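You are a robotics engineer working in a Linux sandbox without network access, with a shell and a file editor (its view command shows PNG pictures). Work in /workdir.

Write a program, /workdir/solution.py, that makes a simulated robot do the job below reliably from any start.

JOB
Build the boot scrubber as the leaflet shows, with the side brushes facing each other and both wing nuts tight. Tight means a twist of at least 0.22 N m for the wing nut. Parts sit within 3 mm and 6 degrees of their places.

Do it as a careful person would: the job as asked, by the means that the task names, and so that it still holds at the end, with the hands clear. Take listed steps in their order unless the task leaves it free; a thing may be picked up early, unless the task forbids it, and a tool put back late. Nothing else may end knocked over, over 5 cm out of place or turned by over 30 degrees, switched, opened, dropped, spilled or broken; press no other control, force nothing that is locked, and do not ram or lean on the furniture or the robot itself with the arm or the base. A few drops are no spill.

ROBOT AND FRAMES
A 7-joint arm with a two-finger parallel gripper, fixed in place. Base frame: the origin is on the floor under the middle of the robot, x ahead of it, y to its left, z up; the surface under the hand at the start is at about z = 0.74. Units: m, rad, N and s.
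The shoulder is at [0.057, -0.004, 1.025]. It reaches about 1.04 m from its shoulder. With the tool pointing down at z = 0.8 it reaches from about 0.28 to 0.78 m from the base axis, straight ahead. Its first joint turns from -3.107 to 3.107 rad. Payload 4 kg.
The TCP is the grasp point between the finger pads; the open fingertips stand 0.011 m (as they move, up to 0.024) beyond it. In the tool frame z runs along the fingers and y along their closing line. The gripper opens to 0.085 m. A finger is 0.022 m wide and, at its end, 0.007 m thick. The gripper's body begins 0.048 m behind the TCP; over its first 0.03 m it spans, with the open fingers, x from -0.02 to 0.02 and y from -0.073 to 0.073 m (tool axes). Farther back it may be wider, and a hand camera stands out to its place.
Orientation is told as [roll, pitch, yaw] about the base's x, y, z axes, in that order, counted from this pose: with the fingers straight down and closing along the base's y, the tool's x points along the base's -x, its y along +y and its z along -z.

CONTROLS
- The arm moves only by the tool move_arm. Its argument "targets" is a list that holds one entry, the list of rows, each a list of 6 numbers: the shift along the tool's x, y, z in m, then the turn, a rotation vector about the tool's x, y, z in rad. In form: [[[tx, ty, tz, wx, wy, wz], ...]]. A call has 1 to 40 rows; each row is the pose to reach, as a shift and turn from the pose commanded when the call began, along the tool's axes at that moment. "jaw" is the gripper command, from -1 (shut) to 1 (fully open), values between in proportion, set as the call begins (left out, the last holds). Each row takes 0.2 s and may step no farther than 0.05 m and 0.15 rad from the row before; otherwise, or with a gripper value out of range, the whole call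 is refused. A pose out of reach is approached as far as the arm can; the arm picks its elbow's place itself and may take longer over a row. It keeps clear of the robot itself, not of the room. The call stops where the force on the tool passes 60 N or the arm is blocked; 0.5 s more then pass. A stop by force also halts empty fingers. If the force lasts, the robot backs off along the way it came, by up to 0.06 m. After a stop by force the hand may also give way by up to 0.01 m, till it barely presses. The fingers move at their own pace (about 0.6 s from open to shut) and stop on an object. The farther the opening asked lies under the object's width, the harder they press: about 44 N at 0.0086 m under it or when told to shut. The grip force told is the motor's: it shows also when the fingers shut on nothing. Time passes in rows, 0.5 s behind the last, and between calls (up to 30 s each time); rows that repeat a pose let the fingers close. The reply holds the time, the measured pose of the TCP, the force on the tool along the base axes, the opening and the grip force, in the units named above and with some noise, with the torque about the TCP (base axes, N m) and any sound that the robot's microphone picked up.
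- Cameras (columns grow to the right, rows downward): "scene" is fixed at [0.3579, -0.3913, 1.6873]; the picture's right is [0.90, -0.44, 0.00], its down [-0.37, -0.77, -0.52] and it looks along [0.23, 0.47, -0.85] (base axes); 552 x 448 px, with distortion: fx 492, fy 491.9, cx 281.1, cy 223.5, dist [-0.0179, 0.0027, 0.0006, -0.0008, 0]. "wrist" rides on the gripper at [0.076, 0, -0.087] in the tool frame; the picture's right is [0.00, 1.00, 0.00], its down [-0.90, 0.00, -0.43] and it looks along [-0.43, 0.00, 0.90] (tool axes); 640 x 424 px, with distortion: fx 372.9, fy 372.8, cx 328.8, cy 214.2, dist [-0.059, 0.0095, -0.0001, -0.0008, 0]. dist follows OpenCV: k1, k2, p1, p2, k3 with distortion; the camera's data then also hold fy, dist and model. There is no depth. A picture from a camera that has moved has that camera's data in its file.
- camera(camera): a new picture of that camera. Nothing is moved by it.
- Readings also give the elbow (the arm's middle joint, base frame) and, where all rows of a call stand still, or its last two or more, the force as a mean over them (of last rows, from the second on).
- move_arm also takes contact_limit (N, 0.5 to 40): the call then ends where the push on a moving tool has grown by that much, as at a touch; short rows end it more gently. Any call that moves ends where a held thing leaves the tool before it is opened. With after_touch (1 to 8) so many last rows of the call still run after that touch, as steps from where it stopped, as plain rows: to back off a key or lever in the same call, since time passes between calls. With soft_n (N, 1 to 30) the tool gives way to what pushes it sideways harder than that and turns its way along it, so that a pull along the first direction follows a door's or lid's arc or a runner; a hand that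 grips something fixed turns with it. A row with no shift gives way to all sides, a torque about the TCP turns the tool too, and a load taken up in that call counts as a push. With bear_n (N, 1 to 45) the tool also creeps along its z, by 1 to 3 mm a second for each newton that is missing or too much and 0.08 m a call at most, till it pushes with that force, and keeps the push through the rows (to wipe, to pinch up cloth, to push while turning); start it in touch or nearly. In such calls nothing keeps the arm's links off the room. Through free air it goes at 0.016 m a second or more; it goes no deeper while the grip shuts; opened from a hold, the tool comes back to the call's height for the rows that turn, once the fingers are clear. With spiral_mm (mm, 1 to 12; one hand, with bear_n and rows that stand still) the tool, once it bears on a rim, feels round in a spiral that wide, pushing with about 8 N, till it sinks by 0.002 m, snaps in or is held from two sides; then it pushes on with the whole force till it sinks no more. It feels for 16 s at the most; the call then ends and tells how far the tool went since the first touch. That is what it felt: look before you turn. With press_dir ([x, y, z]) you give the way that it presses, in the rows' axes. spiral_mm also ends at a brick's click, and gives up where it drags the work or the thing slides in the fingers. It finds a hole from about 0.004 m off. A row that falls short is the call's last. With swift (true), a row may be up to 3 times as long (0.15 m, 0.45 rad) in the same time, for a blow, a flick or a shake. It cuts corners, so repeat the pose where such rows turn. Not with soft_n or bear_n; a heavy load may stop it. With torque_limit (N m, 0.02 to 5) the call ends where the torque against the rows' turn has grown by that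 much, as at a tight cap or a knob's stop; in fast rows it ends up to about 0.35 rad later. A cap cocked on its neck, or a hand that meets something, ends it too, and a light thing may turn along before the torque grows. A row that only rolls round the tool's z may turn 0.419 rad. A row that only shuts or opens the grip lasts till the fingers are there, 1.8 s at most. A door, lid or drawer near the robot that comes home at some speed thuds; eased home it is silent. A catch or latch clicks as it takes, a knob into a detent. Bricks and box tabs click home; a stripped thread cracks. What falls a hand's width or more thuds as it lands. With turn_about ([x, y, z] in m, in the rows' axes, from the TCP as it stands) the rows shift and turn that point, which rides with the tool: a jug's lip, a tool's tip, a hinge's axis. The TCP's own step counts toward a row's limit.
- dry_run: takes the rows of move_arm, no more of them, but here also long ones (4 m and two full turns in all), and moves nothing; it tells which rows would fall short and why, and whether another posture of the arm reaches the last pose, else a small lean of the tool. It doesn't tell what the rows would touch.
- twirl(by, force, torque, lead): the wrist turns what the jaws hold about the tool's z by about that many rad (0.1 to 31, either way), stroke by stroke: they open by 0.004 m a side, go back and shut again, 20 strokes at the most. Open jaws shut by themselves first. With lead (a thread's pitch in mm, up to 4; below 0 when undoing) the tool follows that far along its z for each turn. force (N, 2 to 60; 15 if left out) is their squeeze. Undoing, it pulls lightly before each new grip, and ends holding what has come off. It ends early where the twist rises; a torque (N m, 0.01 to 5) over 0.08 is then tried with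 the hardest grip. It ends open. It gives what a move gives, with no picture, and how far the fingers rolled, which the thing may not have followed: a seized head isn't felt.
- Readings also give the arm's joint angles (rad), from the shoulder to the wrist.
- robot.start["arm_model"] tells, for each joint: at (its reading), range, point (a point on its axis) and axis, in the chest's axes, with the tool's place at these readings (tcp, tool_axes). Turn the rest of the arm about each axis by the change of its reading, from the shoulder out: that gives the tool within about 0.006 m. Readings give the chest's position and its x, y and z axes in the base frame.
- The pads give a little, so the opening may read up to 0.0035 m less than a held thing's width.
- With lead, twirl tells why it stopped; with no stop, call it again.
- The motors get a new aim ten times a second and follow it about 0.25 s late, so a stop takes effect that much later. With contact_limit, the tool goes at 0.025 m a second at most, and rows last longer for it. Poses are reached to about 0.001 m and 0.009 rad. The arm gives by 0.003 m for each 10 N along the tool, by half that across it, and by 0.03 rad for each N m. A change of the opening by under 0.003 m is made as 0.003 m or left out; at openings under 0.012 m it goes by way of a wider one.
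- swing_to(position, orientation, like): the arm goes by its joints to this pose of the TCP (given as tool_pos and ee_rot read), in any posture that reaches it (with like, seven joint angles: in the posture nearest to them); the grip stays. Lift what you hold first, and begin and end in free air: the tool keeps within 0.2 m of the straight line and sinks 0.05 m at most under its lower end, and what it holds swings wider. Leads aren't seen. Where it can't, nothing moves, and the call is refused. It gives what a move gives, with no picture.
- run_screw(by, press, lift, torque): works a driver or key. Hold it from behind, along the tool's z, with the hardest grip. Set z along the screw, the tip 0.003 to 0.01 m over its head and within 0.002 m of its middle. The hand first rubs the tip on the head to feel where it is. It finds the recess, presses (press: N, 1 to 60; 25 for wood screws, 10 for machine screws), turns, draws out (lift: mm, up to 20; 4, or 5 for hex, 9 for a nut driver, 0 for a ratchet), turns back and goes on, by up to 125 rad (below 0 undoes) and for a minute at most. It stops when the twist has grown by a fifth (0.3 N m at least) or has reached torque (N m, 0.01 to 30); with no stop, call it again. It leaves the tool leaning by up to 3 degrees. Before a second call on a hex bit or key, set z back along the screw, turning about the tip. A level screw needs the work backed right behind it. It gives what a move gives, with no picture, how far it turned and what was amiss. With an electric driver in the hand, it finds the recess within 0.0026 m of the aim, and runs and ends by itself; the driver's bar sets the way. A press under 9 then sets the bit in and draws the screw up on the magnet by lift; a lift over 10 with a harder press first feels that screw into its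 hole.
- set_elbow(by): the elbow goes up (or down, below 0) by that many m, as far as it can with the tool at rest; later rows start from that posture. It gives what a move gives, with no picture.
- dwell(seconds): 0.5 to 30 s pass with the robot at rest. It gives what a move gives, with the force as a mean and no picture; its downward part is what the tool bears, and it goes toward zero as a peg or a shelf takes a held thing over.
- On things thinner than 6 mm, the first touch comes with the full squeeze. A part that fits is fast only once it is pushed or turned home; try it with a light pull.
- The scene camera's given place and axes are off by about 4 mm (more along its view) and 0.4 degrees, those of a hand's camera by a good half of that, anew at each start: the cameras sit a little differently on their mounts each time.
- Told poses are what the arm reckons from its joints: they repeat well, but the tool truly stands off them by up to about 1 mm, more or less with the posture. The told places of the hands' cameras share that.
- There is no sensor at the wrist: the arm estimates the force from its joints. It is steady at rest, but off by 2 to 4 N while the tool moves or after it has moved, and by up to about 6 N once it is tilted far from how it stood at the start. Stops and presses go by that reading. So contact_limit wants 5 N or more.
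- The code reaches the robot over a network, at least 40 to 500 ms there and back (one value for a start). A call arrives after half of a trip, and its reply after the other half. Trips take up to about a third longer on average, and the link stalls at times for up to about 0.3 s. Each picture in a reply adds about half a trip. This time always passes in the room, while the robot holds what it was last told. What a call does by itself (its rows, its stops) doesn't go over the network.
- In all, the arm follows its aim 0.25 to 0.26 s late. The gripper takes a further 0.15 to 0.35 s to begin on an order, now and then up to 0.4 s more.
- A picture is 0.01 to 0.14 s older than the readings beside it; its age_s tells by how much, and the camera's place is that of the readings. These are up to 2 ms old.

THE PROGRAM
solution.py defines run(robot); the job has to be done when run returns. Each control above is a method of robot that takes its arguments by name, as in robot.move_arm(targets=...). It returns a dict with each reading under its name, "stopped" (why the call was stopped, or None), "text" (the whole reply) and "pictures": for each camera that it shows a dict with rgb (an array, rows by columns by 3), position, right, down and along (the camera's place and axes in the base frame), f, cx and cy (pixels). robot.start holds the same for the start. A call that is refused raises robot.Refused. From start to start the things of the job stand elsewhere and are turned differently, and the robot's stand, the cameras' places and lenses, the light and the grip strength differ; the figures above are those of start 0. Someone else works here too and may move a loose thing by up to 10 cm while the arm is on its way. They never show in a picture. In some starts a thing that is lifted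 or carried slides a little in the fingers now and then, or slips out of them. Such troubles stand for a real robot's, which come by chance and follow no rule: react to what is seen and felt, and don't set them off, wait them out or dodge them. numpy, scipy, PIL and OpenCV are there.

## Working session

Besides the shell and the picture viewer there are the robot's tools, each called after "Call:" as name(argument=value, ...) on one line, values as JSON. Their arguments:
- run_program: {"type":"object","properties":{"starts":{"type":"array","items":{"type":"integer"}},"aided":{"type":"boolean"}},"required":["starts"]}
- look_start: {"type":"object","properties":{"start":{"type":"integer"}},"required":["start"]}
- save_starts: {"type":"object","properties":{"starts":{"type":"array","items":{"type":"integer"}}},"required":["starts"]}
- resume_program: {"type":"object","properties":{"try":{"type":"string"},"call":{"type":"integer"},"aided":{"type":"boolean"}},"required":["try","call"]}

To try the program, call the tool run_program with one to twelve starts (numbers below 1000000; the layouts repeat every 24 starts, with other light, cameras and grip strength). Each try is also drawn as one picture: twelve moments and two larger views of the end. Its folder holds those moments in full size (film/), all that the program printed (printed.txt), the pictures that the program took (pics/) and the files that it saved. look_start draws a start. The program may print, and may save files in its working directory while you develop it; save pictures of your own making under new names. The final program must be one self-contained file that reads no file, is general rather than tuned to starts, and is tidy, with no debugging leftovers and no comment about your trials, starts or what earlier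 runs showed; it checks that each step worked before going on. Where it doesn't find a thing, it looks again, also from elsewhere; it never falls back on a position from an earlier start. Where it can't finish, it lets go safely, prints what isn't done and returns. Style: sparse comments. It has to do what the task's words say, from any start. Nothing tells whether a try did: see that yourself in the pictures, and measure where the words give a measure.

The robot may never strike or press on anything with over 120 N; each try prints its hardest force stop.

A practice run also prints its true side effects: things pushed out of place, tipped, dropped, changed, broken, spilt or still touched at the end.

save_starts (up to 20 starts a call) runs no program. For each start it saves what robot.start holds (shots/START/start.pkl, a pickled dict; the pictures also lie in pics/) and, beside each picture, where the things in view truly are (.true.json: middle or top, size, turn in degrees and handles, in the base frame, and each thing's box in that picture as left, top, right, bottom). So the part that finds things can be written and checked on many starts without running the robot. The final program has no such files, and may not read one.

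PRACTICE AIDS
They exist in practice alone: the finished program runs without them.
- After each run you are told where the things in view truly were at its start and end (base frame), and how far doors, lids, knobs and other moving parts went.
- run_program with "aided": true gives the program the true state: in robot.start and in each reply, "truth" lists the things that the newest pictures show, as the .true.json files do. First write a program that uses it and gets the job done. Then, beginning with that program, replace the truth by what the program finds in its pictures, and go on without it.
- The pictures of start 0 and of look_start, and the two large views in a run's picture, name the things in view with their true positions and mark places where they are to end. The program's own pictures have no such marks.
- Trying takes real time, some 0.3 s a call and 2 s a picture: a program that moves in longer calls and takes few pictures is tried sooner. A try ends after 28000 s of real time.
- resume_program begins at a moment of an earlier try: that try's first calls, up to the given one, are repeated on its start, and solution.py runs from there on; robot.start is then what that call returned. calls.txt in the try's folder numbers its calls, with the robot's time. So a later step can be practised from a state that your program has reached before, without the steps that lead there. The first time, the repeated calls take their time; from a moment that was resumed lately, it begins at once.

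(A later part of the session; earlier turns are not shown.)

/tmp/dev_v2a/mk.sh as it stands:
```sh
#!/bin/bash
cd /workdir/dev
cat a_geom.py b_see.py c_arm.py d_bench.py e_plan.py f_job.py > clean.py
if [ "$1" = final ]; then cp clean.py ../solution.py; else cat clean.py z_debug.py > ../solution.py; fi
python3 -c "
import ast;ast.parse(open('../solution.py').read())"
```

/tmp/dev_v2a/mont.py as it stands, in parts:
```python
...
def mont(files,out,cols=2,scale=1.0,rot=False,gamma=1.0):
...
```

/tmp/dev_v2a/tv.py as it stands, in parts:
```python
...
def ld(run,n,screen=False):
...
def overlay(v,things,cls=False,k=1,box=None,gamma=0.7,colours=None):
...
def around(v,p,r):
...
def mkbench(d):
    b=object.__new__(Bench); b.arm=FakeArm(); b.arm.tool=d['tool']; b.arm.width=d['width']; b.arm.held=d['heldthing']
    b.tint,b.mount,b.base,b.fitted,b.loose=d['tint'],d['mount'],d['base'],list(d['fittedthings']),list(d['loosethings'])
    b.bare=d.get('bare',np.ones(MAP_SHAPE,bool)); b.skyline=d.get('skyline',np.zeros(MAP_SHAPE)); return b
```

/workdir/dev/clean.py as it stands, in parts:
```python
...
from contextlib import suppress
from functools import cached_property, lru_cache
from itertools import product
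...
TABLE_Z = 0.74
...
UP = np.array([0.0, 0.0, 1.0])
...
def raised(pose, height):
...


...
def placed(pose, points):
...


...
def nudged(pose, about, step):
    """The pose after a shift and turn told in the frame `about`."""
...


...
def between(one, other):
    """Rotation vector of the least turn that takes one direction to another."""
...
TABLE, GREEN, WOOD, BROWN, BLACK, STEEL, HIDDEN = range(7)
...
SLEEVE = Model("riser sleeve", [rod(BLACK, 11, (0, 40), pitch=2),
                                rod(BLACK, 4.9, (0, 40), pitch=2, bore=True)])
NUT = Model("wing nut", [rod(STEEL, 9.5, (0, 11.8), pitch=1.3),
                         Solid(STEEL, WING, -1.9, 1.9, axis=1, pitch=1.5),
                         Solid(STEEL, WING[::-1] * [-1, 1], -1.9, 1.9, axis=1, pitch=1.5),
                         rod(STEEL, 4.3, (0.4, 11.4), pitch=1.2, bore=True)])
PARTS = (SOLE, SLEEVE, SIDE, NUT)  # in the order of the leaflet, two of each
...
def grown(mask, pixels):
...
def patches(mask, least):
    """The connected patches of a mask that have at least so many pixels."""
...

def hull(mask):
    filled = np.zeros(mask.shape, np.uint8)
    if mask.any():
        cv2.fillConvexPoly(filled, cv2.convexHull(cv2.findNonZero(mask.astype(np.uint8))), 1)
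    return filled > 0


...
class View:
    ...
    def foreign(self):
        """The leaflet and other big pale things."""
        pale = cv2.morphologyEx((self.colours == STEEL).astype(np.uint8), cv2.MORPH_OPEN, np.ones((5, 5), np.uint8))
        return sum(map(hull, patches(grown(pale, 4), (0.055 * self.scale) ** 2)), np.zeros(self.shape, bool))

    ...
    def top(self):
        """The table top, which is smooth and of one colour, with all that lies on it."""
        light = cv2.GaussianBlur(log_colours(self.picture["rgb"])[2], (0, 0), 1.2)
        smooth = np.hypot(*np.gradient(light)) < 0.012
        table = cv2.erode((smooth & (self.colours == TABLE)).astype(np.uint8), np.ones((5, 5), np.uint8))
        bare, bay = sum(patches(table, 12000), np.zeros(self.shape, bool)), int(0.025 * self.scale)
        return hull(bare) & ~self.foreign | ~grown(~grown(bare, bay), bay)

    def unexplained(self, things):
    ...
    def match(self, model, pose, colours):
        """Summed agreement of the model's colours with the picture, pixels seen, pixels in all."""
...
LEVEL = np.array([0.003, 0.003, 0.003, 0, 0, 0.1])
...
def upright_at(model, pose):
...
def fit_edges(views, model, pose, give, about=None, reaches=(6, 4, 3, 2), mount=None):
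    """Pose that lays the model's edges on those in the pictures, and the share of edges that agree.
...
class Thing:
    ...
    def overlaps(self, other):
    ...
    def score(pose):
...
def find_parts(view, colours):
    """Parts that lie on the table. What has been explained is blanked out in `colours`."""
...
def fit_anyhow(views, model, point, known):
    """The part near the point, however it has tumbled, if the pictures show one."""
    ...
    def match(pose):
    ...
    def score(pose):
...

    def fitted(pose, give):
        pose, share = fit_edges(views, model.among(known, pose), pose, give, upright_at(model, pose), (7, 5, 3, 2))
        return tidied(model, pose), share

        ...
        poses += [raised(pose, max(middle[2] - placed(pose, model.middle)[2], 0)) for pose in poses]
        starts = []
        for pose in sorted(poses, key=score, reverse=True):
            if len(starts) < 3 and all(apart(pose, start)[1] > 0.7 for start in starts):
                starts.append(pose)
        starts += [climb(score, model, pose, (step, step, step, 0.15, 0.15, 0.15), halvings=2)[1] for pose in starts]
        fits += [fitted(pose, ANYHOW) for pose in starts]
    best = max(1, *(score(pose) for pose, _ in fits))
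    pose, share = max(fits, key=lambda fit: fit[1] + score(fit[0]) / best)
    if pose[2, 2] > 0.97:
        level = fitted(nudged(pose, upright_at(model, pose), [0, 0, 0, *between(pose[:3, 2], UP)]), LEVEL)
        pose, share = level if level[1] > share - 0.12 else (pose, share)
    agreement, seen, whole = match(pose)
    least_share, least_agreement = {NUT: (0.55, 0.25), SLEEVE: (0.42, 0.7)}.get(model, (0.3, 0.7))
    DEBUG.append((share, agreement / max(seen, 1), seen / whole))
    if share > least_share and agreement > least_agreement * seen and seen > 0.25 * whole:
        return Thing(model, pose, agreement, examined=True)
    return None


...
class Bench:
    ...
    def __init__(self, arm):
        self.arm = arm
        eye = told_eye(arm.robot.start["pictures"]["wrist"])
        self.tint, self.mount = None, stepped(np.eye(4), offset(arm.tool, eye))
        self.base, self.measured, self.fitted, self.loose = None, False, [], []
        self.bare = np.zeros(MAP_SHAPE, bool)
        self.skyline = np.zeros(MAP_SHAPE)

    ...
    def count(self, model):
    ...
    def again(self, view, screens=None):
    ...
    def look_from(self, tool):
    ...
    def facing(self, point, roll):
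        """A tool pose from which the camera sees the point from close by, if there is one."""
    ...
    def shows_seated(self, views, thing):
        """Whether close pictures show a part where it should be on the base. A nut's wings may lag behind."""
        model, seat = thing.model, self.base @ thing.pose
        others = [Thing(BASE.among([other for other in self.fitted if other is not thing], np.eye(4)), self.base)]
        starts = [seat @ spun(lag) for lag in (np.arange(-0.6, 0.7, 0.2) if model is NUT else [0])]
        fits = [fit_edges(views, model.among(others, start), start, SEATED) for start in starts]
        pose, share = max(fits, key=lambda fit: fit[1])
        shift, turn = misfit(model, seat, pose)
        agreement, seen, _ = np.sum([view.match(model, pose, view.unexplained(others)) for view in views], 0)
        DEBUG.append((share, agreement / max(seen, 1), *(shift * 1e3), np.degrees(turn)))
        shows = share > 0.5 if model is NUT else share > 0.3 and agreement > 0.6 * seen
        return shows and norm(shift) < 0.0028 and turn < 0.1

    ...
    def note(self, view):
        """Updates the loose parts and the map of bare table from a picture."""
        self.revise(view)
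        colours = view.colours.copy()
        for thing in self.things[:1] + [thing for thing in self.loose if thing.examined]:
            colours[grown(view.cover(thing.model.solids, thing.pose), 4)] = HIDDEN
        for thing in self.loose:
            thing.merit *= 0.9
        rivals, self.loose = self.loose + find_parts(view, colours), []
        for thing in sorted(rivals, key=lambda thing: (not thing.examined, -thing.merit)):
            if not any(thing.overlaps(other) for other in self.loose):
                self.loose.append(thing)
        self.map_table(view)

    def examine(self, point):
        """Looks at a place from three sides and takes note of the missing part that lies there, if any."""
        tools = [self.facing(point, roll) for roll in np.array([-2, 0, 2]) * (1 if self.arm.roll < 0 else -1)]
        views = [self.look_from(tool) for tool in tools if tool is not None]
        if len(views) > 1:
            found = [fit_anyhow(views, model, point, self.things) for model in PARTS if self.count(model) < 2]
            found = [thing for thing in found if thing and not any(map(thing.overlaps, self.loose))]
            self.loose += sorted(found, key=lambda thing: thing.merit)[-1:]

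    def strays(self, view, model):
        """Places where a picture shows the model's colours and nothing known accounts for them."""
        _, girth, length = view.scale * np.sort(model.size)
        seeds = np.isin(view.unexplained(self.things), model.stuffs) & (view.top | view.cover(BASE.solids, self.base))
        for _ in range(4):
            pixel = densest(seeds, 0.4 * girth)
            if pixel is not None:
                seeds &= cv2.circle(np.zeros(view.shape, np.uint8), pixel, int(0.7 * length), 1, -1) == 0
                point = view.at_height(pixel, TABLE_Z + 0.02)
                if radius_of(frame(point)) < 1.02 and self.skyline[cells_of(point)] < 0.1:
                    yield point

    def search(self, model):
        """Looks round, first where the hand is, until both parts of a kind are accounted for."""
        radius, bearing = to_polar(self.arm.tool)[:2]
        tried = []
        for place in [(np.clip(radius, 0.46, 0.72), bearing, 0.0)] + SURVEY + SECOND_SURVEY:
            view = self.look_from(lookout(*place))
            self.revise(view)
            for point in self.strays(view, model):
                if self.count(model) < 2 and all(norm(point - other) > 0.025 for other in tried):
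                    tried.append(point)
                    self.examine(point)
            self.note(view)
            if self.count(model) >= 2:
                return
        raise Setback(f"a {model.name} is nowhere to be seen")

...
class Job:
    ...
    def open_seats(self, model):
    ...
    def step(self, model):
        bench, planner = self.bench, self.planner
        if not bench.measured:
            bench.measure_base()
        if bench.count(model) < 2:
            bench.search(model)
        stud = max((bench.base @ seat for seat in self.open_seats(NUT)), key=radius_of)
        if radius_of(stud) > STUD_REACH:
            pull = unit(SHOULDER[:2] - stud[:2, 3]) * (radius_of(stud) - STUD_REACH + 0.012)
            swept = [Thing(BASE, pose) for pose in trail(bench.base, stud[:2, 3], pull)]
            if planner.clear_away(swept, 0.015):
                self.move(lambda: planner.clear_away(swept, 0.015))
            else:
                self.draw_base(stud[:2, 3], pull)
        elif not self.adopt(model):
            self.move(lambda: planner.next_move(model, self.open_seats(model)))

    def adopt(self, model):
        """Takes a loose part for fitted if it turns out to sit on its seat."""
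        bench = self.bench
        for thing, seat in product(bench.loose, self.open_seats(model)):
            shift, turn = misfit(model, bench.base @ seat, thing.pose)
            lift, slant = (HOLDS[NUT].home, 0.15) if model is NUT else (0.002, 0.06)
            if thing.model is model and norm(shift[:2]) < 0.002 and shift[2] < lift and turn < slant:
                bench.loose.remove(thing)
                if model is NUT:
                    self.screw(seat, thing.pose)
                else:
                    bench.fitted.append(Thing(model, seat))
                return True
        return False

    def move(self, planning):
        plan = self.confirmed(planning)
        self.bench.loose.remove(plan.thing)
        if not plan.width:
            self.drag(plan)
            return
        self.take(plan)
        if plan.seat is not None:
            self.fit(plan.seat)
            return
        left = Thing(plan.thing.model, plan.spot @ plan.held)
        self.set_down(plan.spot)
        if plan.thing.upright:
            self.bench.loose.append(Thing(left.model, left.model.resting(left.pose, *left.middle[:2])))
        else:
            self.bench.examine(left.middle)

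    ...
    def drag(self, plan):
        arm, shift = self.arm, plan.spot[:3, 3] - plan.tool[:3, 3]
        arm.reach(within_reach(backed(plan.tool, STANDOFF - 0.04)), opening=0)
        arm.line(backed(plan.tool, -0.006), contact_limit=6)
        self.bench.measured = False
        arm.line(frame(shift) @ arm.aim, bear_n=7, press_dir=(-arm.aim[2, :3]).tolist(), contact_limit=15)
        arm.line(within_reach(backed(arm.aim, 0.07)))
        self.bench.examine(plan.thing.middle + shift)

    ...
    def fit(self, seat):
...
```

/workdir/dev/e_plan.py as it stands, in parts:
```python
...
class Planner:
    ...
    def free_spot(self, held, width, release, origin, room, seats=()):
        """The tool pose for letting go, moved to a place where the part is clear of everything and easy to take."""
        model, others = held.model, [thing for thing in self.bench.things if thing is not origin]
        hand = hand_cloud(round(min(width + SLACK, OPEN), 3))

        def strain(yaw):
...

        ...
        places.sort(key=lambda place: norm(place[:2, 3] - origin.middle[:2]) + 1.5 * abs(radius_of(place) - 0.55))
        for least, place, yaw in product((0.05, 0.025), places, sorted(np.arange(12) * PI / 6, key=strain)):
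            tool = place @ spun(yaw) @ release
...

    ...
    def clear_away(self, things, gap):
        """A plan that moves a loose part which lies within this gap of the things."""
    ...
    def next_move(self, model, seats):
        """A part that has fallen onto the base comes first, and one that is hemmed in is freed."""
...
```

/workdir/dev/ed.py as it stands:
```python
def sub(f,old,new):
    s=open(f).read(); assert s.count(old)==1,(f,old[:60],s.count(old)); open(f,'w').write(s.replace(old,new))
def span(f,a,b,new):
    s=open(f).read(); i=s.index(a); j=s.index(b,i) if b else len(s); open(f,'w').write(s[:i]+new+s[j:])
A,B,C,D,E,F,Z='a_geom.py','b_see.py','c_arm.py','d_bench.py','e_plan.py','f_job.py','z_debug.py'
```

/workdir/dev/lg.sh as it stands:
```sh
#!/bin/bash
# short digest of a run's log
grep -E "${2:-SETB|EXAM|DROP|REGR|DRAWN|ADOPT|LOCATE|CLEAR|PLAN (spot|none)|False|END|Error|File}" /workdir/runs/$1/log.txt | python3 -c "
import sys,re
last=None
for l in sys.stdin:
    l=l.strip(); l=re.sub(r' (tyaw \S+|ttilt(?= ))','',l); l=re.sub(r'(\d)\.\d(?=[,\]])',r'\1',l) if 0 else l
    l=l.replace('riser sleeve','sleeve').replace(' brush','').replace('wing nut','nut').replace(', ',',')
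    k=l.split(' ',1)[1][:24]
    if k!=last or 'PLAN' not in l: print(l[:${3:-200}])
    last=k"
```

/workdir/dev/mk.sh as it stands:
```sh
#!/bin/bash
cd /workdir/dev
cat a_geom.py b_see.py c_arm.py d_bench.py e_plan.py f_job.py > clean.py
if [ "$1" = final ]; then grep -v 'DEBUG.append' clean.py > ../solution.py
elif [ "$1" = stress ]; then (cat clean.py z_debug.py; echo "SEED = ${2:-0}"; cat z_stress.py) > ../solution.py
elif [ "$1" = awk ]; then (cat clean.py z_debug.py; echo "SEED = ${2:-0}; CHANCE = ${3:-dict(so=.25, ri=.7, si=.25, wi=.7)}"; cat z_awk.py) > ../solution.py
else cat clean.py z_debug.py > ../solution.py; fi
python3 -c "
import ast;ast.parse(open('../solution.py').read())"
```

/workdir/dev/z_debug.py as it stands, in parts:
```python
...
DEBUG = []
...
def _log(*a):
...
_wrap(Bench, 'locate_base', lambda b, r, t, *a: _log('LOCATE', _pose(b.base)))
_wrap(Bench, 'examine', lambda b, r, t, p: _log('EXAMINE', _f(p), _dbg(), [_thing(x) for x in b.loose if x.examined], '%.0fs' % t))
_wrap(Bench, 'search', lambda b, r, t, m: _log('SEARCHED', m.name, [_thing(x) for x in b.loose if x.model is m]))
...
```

```bash
cd /workdir; grep -h "SEATED sole brush 4" runs/019_*/log.txt runs/017_*/log.txt| cut -c1-90 | awk '{print $5,$6,$7}' | tr -d ' ' | paste - - -; grep -h DRAG runs/019_*/log.txt | wc -l; for s in 2 11 19; do echo "== $s"; dev/lg.sh 019_start$s 'SETB|EXAM|DROP|PLAN|END' 215 | awk '/DROP nut/{c=1} c' | head -13; done
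```

```text
4True[[0.71,	4True[[0.74,	4True[[0.74,
4True[[0.73,	4True[[0.78,	4True[[0.78,
4True[[0.74,	4True[[0.69,	4False[[0.82,
4True[[0.69,	4False[[0.59,	4True[[0.64,
4True[[0.75,	4True[[0.69,	4True[[0.68,
4True[[0.73,	4True[[0.7,	4True[[0.65,
4True[[0.72,		
8
== 2
[192] DROP nut leaflet [-227.0,187.0,84.0]
[193] SETBACK the nut slipped out of the fingers
[204] EXAMINE [792.8,-70.5,760.0] [[0.74,0.69,0.82]] ['nut [788.8,-78.4,750.2] yaw 139.6 tilt 92.2 m2280x err [-0.9,0.9,0.7] 90'] 3s
[204] PLAN seat nut [723.0,-160.5,740.0] yaw -136.0 tilt 0.0 m23 err [-1.0,1.5,0.0] 0 polar [0.68,-0.24,0.77,0.0,0.0,1.01] w 19.0 open 0.045 0.0s
[206] PLAN seat nut [723.9,-161.7,740.0] yaw 43.7 tilt 0.0 m31 err [-0.1,0.3,0.0] 0 polar [0.68,-0.24,0.77,0.0,0.0,1.0] w 19.0 open 0.045 0.0s
[286] PLAN spot [0.54,-0.07,0.77,0.0,0.09,0.0] nut [788.8,-78.4,750.2] yaw 139.6 tilt 92.2 m1847x err [-0.9,0.9,0.7] 90 polar [0.74,-0.09,0.77,-0.18,-0.18,-0.62] w 21.3 open 0.032 0.2s
[302] EXAMINE [598.7,-37.8,750.5] [] [] 0s
[302] PLAN none 0.1s
[302] SETBACK no part can be grasped
[305] PLAN none 0.1s
[305] SETBACK no part can be grasped
[308] PLAN none 0.1s
[308] SETBACK no part can be grasped
== 11
[263] DROP nut leaflet [58.0,149.0,83.0]
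[264] SETBACK the nut slipped out of the fingers
[275] EXAMINE [794.5,87.6,760.0] [[0.4,0.93,0.3]] [] 3s
[281] PLAN seat nut [588.2,-157.4,740.0] yaw -48.1 tilt 0.0 m20 err [-0.8,1.6,0.0] 0 polar [0.55,-0.29,0.77,0.0,0.0,-0.55] w 19.0 open 0.045 0.0s
[283] PLAN seat nut [588.8,-158.6,740.0] yaw 132.5 tilt 0.0 m32 err [-0.2,0.4,0.0] 0 polar [0.55,-0.29,0.77,0.0,0.0,-0.54] w 19.0 open 0.045 0.0s
[361] PLAN spot [0.54,0.39,0.77,-0.43,0.25,-2.1] nut [802.0,88.6,740.0] yaw 13.0 tilt 0.0 m19 err [0.0,-0.4,0.0] 0 polar [0.74,0.12,0.77,0.05,-0.5,0.11] w 19.0 open 0.037 0.1s
[369] EXAMINE [802.0,88.6,751.0] [[0.35,0.94,0.28]] [] 3s
[369] SETBACK the nut is no longer where it was
[406] EXAMINE [796.3,88.9,760.0] [[0.33,0.93,0.36]] [] 3s
[406] SETBACK a nut is nowhere to be seen
[417] EXAMINE [799.8,89.2,760.0] [[0.36,0.93,0.37]] [] 3s
[417] PLAN spot [0.54,0.39,0.77,-0.43,0.25,-2.1] nut [801.2,88.7,740.0] yaw 13.0 tilt 0.0 m21 err [-0.8,-0.3,0.0] 0 polar [0.74,0.12,0.77,0.05,-0.5,0.11] w 19.0 open 0.045 0.2s
[425] EXAMINE [801.2,88.7,751.0] [[0.4,0.92,0.32]] [] 3s
== 19
[145] DROP nut leaflet [330.0,-209.0,87.0]
[146] SETBACK the nut slipped out of the fingers
[157] EXAMINE [849.2,-277.3,760.0] [[0.61,0.67,1.0]] ['nut [862.2,-278.4,750.3] yaw 120.2 tilt 87.7 m2724x err [-0.4,0.2,1.7] 90'] 3s
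[157] PLAN seat nut [690.2,154.4,740.0] yaw -147.3 tilt 0.0 m13 err [0.2,0.4,0.0] 0 polar [0.65,0.24,0.77,0.0,0.0,0.33] w 19.0 open 0.045 0.0s
[160] PLAN seat nut [690.6,154.1,740.0] yaw -147.1 tilt 0.0 m33 err [0.6,0.1,0.0] 0 polar [0.65,0.24,0.77,0.0,0.0,0.33] w 19.0 open 0.045 0.0s
[244] PLAN spot [0.54,-0.34,0.77,0.0,-0.11,0.0] nut [862.2,-278.4,750.3] yaw 120.2 tilt 87.7 m2206x err [-0.4,0.2,1.7] 90 polar [0.84,-0.34,0.77,-0.08,-0.47,-0.09] w 21.2 open 0.085 0.2s
[261] EXAMINE [569.1,-180.1,750.5] [[0.51,0.54,1.0]] [] 2s
[269] EXAMINE [564.7,-180.6,760.0] [[0.56,0.55,1.0]] ['nut [573.9,-174.5,749.4] yaw 160.3 tilt 90.9 m2145x err [0.1,0.2,0.2] 90'] 3s
[269] PLAN spot [0.6,-0.36,0.76,1.14,0.01,1.59] nut [573.9,-174.5,749.4] yaw 160.3 tilt 90.9 m1930x err [0.1,0.2,0.2] 90 polar [0.54,-0.35,0.76,0.0,0.0,-1.56] w 42.0 open 0.068 0.1s
[274] SETBACK the fingers did not close on what they should have
[285] EXAMINE [573.8,-138.3,760.0] [[0.58,0.64,1.0]] ['nut [565.1,-143.1,750.4] yaw 85.0 tilt 91.0 m2594x err [0.1,0.1,1.2] 90'] 3s
[285] PLAN spot [0.54,-0.34,0.77,0.0,-0.1,0.0] nut [565.1,-143.1,750.4] yaw 85.0 tilt 91.0 m2335x err [0.1,0.1,1.2] 90 polar [0.54,-0.28,0.77,0.24,0.07,-1.38] w 20.8 open 0.047 0.3s
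[301] EXAMINE [569.1,-180.1,750.5] [[0.65,0.73,1.0]] ['nut [565.2,-187.4,749.9] yaw 165.5 tilt 90.6 m3149x err [-0.1,0.3,0.8] 90'] 3s
```

```bash
cd /workdir; grep -h "SEATED sole brush 4 False" runs/019_*/log.txt | cut -c1-150;  dev/lg.sh 019_start19 'SETB|EXAM|DROP|PLAN|END' 150 | awk '/\[301\]/{c=1} c' | head -14; grep -E "^\[(28[6-9]|29[0-9]|30[0-2])\]" runs/019_start2/log.txt | sed 's/Mz.* w / w /; s/ q \[.*\]//; s/    . move//' | cut -c1-150 | tail -12; grep -A3 -h DRAG runs/019_*/log.txt | grep DRAG | sed 's/\[0[^]]*\]//; s/polar.*//' | cut -c1-120; grep -E "^\[27[0-5]\]   look" runs/019_start11/log.txt
```

```text
[358] SEATED sole brush 4 False [[0.82, 0.89, 0.35, 0.21, -2.92, 0.33]] err [-0.6, 1.3, 0.0] tyaw -62.0 ttilt 0
[417] SEATED sole brush 4 False [[0.59, 0.83, 0.04, -0.32, -2.92, 1.06]] err [-1.1, 1.0, 0.0] tyaw 66.0 ttilt 0
[301] EXAMINE [569.1,-180.1,750.5] [[0.65,0.73,1.0]] ['nut [565.2,-187.4,749.9] yaw 165.5 tilt 90.6 m3149x err [-0.1,0.3,0.8] 90'] 3s
[301] PLAN spot [0.54,-0.34,0.77,0.0,0.09,0.0] nut [565.2,-187.4,749.9] yaw 165.5 tilt 90.6 m3149x err [-0.1,0.3,0.8] 90 polar [0.53,-0.34,0.77,0.01,-
[316] EXAMINE [569.1,-180.1,750.5] [[0.64,0.72,1.0]] ['nut [562.5,-188.3,749.2] yaw -23.1 tilt 91.5 m3096x err [0.0,-0.2,-0.1] 90'] 3s
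[316] PLAN spot [0.54,-0.34,0.77,0.0,0.09,0.0] nut [562.5,-188.3,749.2] yaw -23.1 tilt 91.5 m3096x err [0.0,-0.2,-0.1] 90 polar [0.53,-0.34,0.77,-0.04
[331] EXAMINE [569.1,-180.1,750.5] [[0.52,0.54,1.0]] [] 2s
[339] EXAMINE [565.4,-179.7,760.0] [[0.49,0.54,1.0]] [] 2s
[345] EXAMINE [411.8,-587.7,760.0] [[0.25,0.12,0.68]] [] 3s
[372] EXAMINE [861.6,-214.1,760.0] [[0.33,0.0,0.0]] [] 2s
[378] SETBACK a nut is nowhere to be seen
[387] EXAMINE [281.6,120.3,760.0] [[0.36,0.36,0.74]] [] 2s
[394] EXAMINE [565.0,-179.2,760.0] [[0.49,0.53,1.0]] [] 3s
[420] EXAMINE [861.2,-214.7,760.0] [[0.33,0.0,0.0]] [] 2s
[426] SETBACK a nut is nowhere to be seen
[435] EXAMINE [281.2,119.1,760.0] [[0.17,0.33,0.89]] [] 2s
[294] 3 {'contact_limit': 7} p [602.1, -38.2, 769.5] r [-0.002, -0.096, 3.075] F [-1.1, -0.5, 1.1]  w 0.0192 25.0
[295] 1 {'jaw': -0.22} p [602.0, -38.1, 769.5] r [-0.002, -0.096, 3.075] F [-1.4, -0.6, 0.7]  w 0.0337 0.0
[296] 4  p [608.4, -37.9, 829.9] r [-0.002, -0.094, 3.075] F [-1.6, 0.7, -2.0]  w 0.0337 0.0
[297] 23 {'jaw': 1.0} p [587.9, -9.2, 884.1] r [-0.007, 0.002, -1.213] F [-1.5, -0.6, -0.8]  w 0.0852 0.1
[298]   look 66 t 760
[299] 21 {'jaw': 1.0} p [629.1, -39.7, 884.5] r [-0.005, 0.0, 3.072] F [-1.4, -0.8, -0.1]  w 0.0852 0.1
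[300]   look 67 t 766
[301] 21 {'jaw': 1.0} p [583.5, -65.2, 884.6] r [0.0, -0.003, 1.071] F [-0.5, -0.8, -1.2]  w 0.0852 0.0
[302]   look 68 t 772
[302] EXAMINE [598.7, -37.8, 750.5] [] [] 0s
[302] PLAN none 0.1s
[302] SETBACK no part can be grasped
[112] PLAN spot DRAG  sole brush [694.2, 149.3, 740.6] yaw 112.0 tilt 0.0 m13431x err [-0.8, -0.7, 0.6] tyaw -68.0 ttilt
[114] PLAN spot DRAG  sole brush [694.2, 149.3, 740.6] yaw 112.0 tilt 0.0 m0x err [-0.8, -0.7, 0.6] tyaw -68.0 ttilt 0 
[375] PLAN spot DRAG  wing nut [486.2, -54.9, 749.4] yaw 47.3 tilt 83.6 m1553x err [-0.2, 0.1, 0.6] tyaw 47.0 ttilt 83 
[377] PLAN spot DRAG  wing nut [486.2, -54.9, 749.4] yaw 47.3 tilt 83.6 m0x err [-0.2, 0.1, 0.6] tyaw 47.0 ttilt 83 
[37] PLAN spot DRAG  sole brush [558.6, 133.9, 758.3] yaw 96.7 tilt 19.5 m30397x err [-0.2, 0.2, -0.8] tyaw 97.0 ttilt 1
[39] PLAN spot DRAG  sole brush [558.6, 133.9, 758.3] yaw 96.7 tilt 19.5 m0x err [-0.2, 0.2, -0.8] tyaw 97.0 ttilt 17 
[292] PLAN spot DRAG  wing nut [734.5, 161.7, 740.3] yaw -53.1 tilt 0.0 m1311x err [-1.5, 0.7, 0.3] tyaw 126.0 ttilt 0 
[294] PLAN spot DRAG  wing nut [734.5, 161.7, 740.3] yaw -53.1 tilt 0.0 m0x err [-1.5, 0.7, 0.3] tyaw 126.0 ttilt 0 
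[271]   look 70 t 684
[273]   look 71 t 690
[275]   look 72 t 696
```

```bash
cd /workdir/dev; cat > t16.py <<'E'
from tv import *
import re
def views_of(run,call):
    for l in open(f'/workdir/runs/{run}/log.txt'):
        m=re.search(r'look (\d+)',l)
        if m: k=int(m[1])
        m=re.match(r'\[%d\] EXAMINE (\[.*?\])'%call,l)
        if m: break
    vs=[ld(run,n) for n in range(k-2,k+1)]; d=vs[-1][1]
    b=mkbench(d); b.skyline=b.skyline.astype(float)
    return [v for v,_ in vs],b,np.array(eval(m[1]))/1e3,d
if __name__=='__main__':
  ims=[]
  for a in sys.argv[1:]:
    run,call,name=a.split(':'); vs,b,p,d=views_of(run,int(call)); m=[x for x in PARTS if x.name.startswith(name)][0]
    t=fit_anyhow(vs,m,p,b.things); print(a,np.round(DEBUG[-1],2),t and (np.round(t.middle,4),np.round(t.pose[2,:3],2)),[x['centre'] for x in d['truth'] or [] if x['name']==m.name],[(x.model.name,np.round(x.middle,3)) for x in b.loose if x.model is m])
    for v in vs:
        bx=around(v,p,70); im=overlay(v,[t] if t else [],k=2,box=bx)
        cl=overlay(v,[],cls=True,k=2,box=bx,colours=np.where(v.foreign&~v.top,HIDDEN,v.colours)); ims+=[im,cl[::2,::2]]
  mont([np.hstack([a,cv2.copyMakeBorder(c,0,140,0,0,0)]) for a,c in zip(ims[::2],ims[1::2])],'/workdir/v/a.png',3,0.9)
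E
python3 t16.py 019_start11:275:wi 019_start19:339:wi 019_start2:302:wi
```

```text
019_start11:275:wi [0.38 0.93 0.36] None [[0.802, 0.089, 0.751], [0.589, -0.159, 0.751]] [('wing nut', array([ 0.589, -0.159,  0.751]))]
019_start19:339:wi [0.48 0.53 1.  ] None [[0.573, -0.18, 0.749], [0.625, -0.037, 0.848]] []
019_start2:302:wi [0.64 0.66 1.  ] (array([ 0.5971, -0.0304,  0.7494]), array([-0.34,  0.94, -0.08])) [[0.597, -0.03, 0.749], [0.591, 0.137, 0.848]] [('wing nut', array([ 0.925, -0.437,  0.751]))]
```

View /workdir/v/a.png

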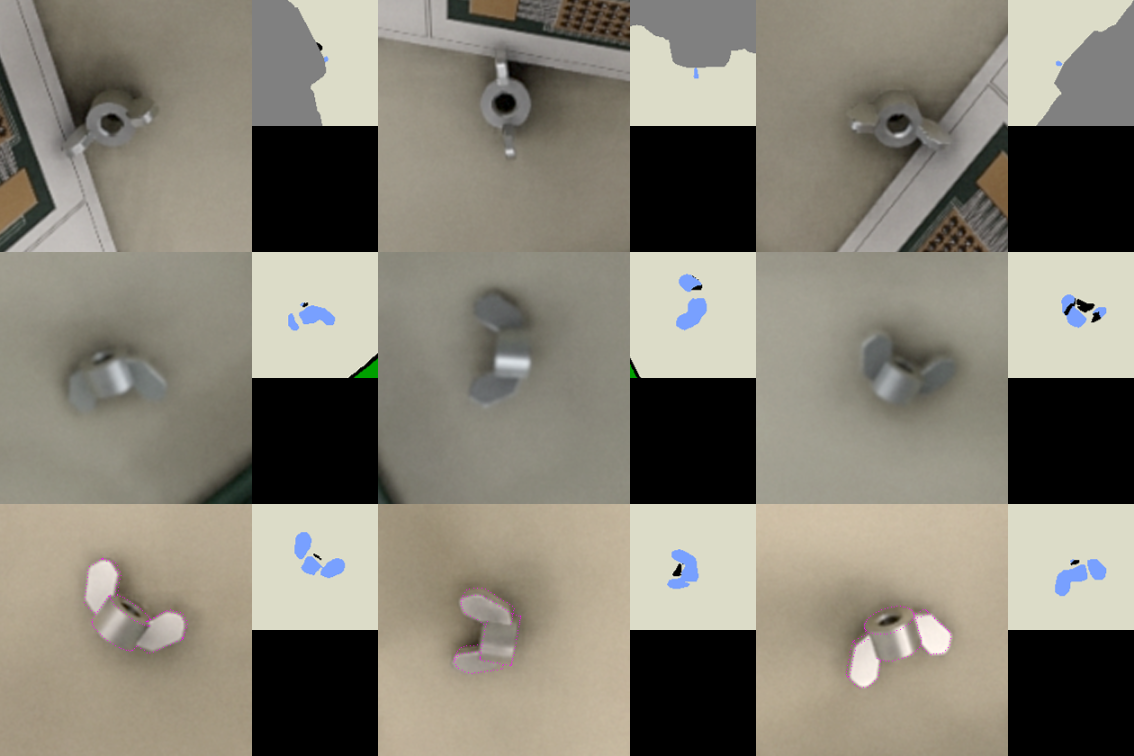

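```bash
cd /workdir/dev; python3 - <<'E'
from ed import *
sub(B,'''        bare, bay = sum(patches(table, 12000), np.zeros(self.shape, bool)), int(0.025 * self.scale)
        return hull(bare) & ~self.foreign | ~grown(~grown(bare, bay), bay)
''','''        outline, bay = hull(merged(patches(table, 12000), self.shape)), 0.04 * self.scale
        bare = merged(patches(~grown(self.colours != TABLE, 2) & outline, 12000), self.shape)
        return outline & ~self.foreign | ~grown(~grown(bare, bay), bay)
''')
sub(B,'''        return sum(map(hull, patches(grown(pale, 4), (0.055 * self.scale) ** 2)), np.zeros(self.shape, bool))''',
'''        return merged(map(hull, patches(grown(pale, 4), (0.055 * self.scale) ** 2)), self.shape)''')
sub(B,'''def hull(mask):''','''def merged(masks, shape):
    return sum(masks, np.zeros(shape, bool))


def hull(mask):''')
sub(B,'''    pose, share = max(fits, key=lambda fit: fit[1] + score(fit[0]) / best)
    if pose[2, 2] > 0.97:
        level = fitted(nudged(pose, upright_at(model, pose), [0, 0, 0, *between(pose[:3, 2], UP)]), LEVEL)
        pose, share = level if level[1] > share - 0.12 else (pose, share)
''','''    pose, share = max(fits, key=lambda fit: fit[1] + score(fit[0]) / best - 40 * sunk(fit[0]))
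    if pose[2, 2] > 0.97:
        pose_level = nudged(pose, upright_at(model, pose), [0, 0, 0, *between(pose[:3, 2], UP)])
        if pose_level[2, 3] < TABLE_Z + 0.003:
            level = fitted(raised(pose_level, TABLE_Z - pose_level[2, 3]), LEVEL * [1, 1, 0, 1, 1, 1])
        else:
            level = fitted(pose_level, LEVEL)
        pose, share = level if level[1] > share - 0.12 or sunk(pose) else (pose, share)
''')
sub(B,'''    def fitted(pose, give):
        pose, share = fit_edges(views, model.among''','''    def sunk(pose):
        return max(TABLE_Z - 0.002 - placed(pose, model.corners)[:, 2].min(), 0)

    def fitted(pose, give):
        pose, share = fit_edges(views, model.among''')
sub(B,"{NUT: (0.55, 0.25), SLEEVE","{NUT: (0.43, 0.25), SLEEVE")
sub(D,"        return shows and norm(shift) < 0.0028 and turn < 0.1","        return shows and norm([*shift[:2], max(shift[2], 0)]) < 0.0028 and turn < 0.1")
span(D,"    def examine(self, point):","    def strays",'''    def examine(self, point, expected):
        """Looks at a place from three sides and tells whether the expected part, or any missing one, lies there."""
        tools = [self.facing(point, roll) for roll in np.array([-2, 0, 2]) * (1 if self.arm.roll < 0 else -1)]
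        views = [self.look_from(tool) for tool in tools if tool is not None]
        models = [model for model in PARTS if len(views) > 1 and (model is expected or self.count(model) < 2)]
        found = [fit_anyhow(views, model, point, self.things) for model in models]
        found = [thing for thing in found if thing and not any(map(thing.overlaps, self.loose))]
        self.loose += sorted(found, key=lambda thing: thing.merit)[-1:]
        return bool(found)

    def verify(self, thing):
        """Examines a loose part afresh. Where there proves to be none, a single picture is not believed again."""
        self.loose.remove(thing)
        if not self.examine(thing.middle, thing.model):
            self.mirages.append(thing)

''')
sub(D,"self.base, self.measured, self.fitted, self.loose = None, False, [], []","self.base, self.measured = None, False\n        self.fitted, self.loose, self.mirages = [], [], []")
sub(D,"        rivals, self.loose = self.loose + find_parts(view, colours), []\n","        found = [thing for thing in find_parts(view, colours)\n                 if not any(other.model is thing.model and thing.overlaps(other) for other in self.mirages)]\n        rivals, self.loose = self.loose + found, []\n")
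sub(D,"self.examine(point)","self.examine(point, model)")
sub(F,"self.bench.examine(left.middle)","self.bench.examine(left.middle, left.model)")
sub(F,"self.bench.examine(plan.thing.middle + shift)","self.bench.examine(plan.thing.middle + shift, plan.thing.model)")
sub(F,'''                bench.loose.remove(thing)
                bench.examine(thing.middle)
''','''                bench.verify(thing)
''')
sub(F,'''        elif not self.adopt(model):
            self.move(lambda: planner.next_move(model, self.open_seats(model)))
''','''        elif not self.adopt(model):
            planning = partial(planner.next_move, model, self.open_seats(model))
            if not planning():
                for thing in [thing for thing in bench.loose if thing.model is model]:
                    bench.verify(thing)
            self.move(planning)
''')
sub(F,'''            if planner.clear_away(swept, 0.015):
                self.move(lambda: planner.clear_away(swept, 0.015))
''','''            planning = partial(planner.clear_away, swept, 0.015)
            if planning():
                self.move(planning)
''')
sub(A,"import cached_property, lru_cache","import cached_property, lru_cache, partial")
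sub(E,'''        for least, place, yaw in product((0.05, 0.025), places''','''        rooms = (0.05, 0.025) if (release @ held.pose)[2, 2] > 0.8 else (0.075, 0.05, 0.025)
        for least, place, yaw in product(rooms, places''')
sub(Z,"lambda b, r, t, p: _log('EXAMINE'","lambda b, r, t, p, m: _log('EXAMINE'")
sub('tv.py',"b.bare=d.get","b.mirages=[]; b.bare=d.get")
E
python3 t16.py 019_start11:275:wi 019_start19:339:wi 017_start5:82:so 019_start11:406:wi | cut -c1-200
```

```text
019_start11:275:wi [0.71 0.45 0.79] (array([0.8025, 0.0886, 0.751 ]), array([-0., -0.,  1.])) [[0.802, 0.089, 0.751], [0.589, -0.159, 0.751]] [('wing nut', array([ 0.589, -0.159,  0.751]))]
019_start19:339:wi [0.48 0.53 1.  ] (array([ 0.5736, -0.1793,  0.7506]), array([-0.34, -0.94,  0.05])) [[0.573, -0.18, 0.749], [0.625, -0.037, 0.848]] []
017_start5:82:so [0.62 0.75 1.  ] (array([0.4727, 0.2581, 0.759 ]), array([0., 0., 1.])) [[0.607, 0.064, 0.771], [0.475, 0.259, 0.759]] []
019_start11:406:wi [0.48 0.44 0.72] (array([0.8033, 0.0884, 0.7585]), array([-0.17, -0.24,  0.96])) [[0.802, 0.089, 0.751], [0.707, -0.042, 0.848]] []
```

```bash
cd /workdir; for f in $(grep -l DRAG runs/019_*/log.txt); do grep -A13 DRAG $f | grep -E "bear_n|DRAG|EXAM|contact_limit': 6" | tail -3 | sed 's/Mz.* q \[[^]]*\]//; s/    . move//; s/press_dir[^]]*\]//; s/ r \[[^]]*\]//' | cut -c1-190;  grep -A22 DRAG $f | grep EXAM | tail -1 | grep -o "'[^']*'\] [0-9]*s" | cut -c1-70; done; dev/mk.sh awk 2
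```

```text
[116] 4 {'contact_limit': 6} p [693.9, 149.1, 801.8] F [0.7, 2.4, 0.9]  stopped in row 4: the force on the tool changed by as much as was asked; the commanded pose now lies on the ro
[117] 3 {'bear_n': 7, ', 'contact_limit': 15} p [742.0, 165.7, 801.6] F [-2.0, 0.9, 7.3] 
[125] EXAMINE [741.6, 165.1, 759.6] [[0.59, 0.78, 1.0]] ['sole brush [741.3, 165.8, 740.0] yaw 112.3 tilt 0.0 m26223x err [-0.7, -0.2, 0.0] tyaw -68.0 ttilt 0'] 3s
'sole brush [741.3, 165.8, 740.0] yaw 112.3 tilt 0.0 m26223x err [-0.7
[379] 4 {'contact_limit': 6} p [478.2, -49.9, 783.8] F [0.8, -1.5, 4.4] 
[380] 3 {'bear_n': 7, ', 'contact_limit': 15} p [453.0, -91.3, 783.2] F [1.8, 0.0, 7.4] 
[387] EXAMINE [451.0, -90.0, 750.6] [[0.78, 0.77, 1.0]] ['wing nut [460.0, -98.2, 749.2] yaw 47.7 tilt 90.9 m3250x err [-0.1, -0.7, 0.1] tyaw 48.0 ttilt 90'] 3s
'wing nut [460.0, -98.2, 749.2] yaw 47.7 tilt 90.9 m3250x err [-0.1, -
[41] 4 {'contact_limit': 6} p [564.6, 135.6, 821.8] F [-3.0, -1.4, 1.0]  stopped in row 4: the force on the tool changed by as much as was asked; the commanded pose now lies on the ro
[42] 3 {'bear_n': 7, ', 'contact_limit': 15} p [540.5, 176.3, 820.6] F [-0.5, -2.3, 6.4] 
[50] EXAMINE [537.5, 177.0, 776.2] [[0.77, 0.79, 1.0]] ['sole brush [541.3, 177.2, 759.9] yaw 95.2 tilt 0.0 m27992x err [-0.7, 0.2, 0.9] tyaw 96.0 ttilt 0'] 3s
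'sole brush [541.3, 177.2, 759.9] yaw 95.2 tilt 0.0 m27992x err [-0.7,
[296] 4 {'contact_limit': 6} p [734.6, 161.7, 779.8] F [-1.4, 0.2, 0.2] 
[297] 3 {'bear_n': 7, ', 'contact_limit': 15} p [753.5, 115.9, 777.3] F [-0.9, -0.6, 4.6] 
[305] EXAMINE [752.4, 115.0, 751.3] [[0.66, 0.46, 1.0]] ['wing nut [753.1, 118.2, 740.5] yaw 113.6 tilt 0.0 m1568x err [-0.9, 0.2, 0.5] tyaw 114.0 ttilt 0'] 3s
'wing nut [753.1, 118.2, 740.5] yaw 113.6 tilt 0.0 m1568x err [-0.9, 0
```

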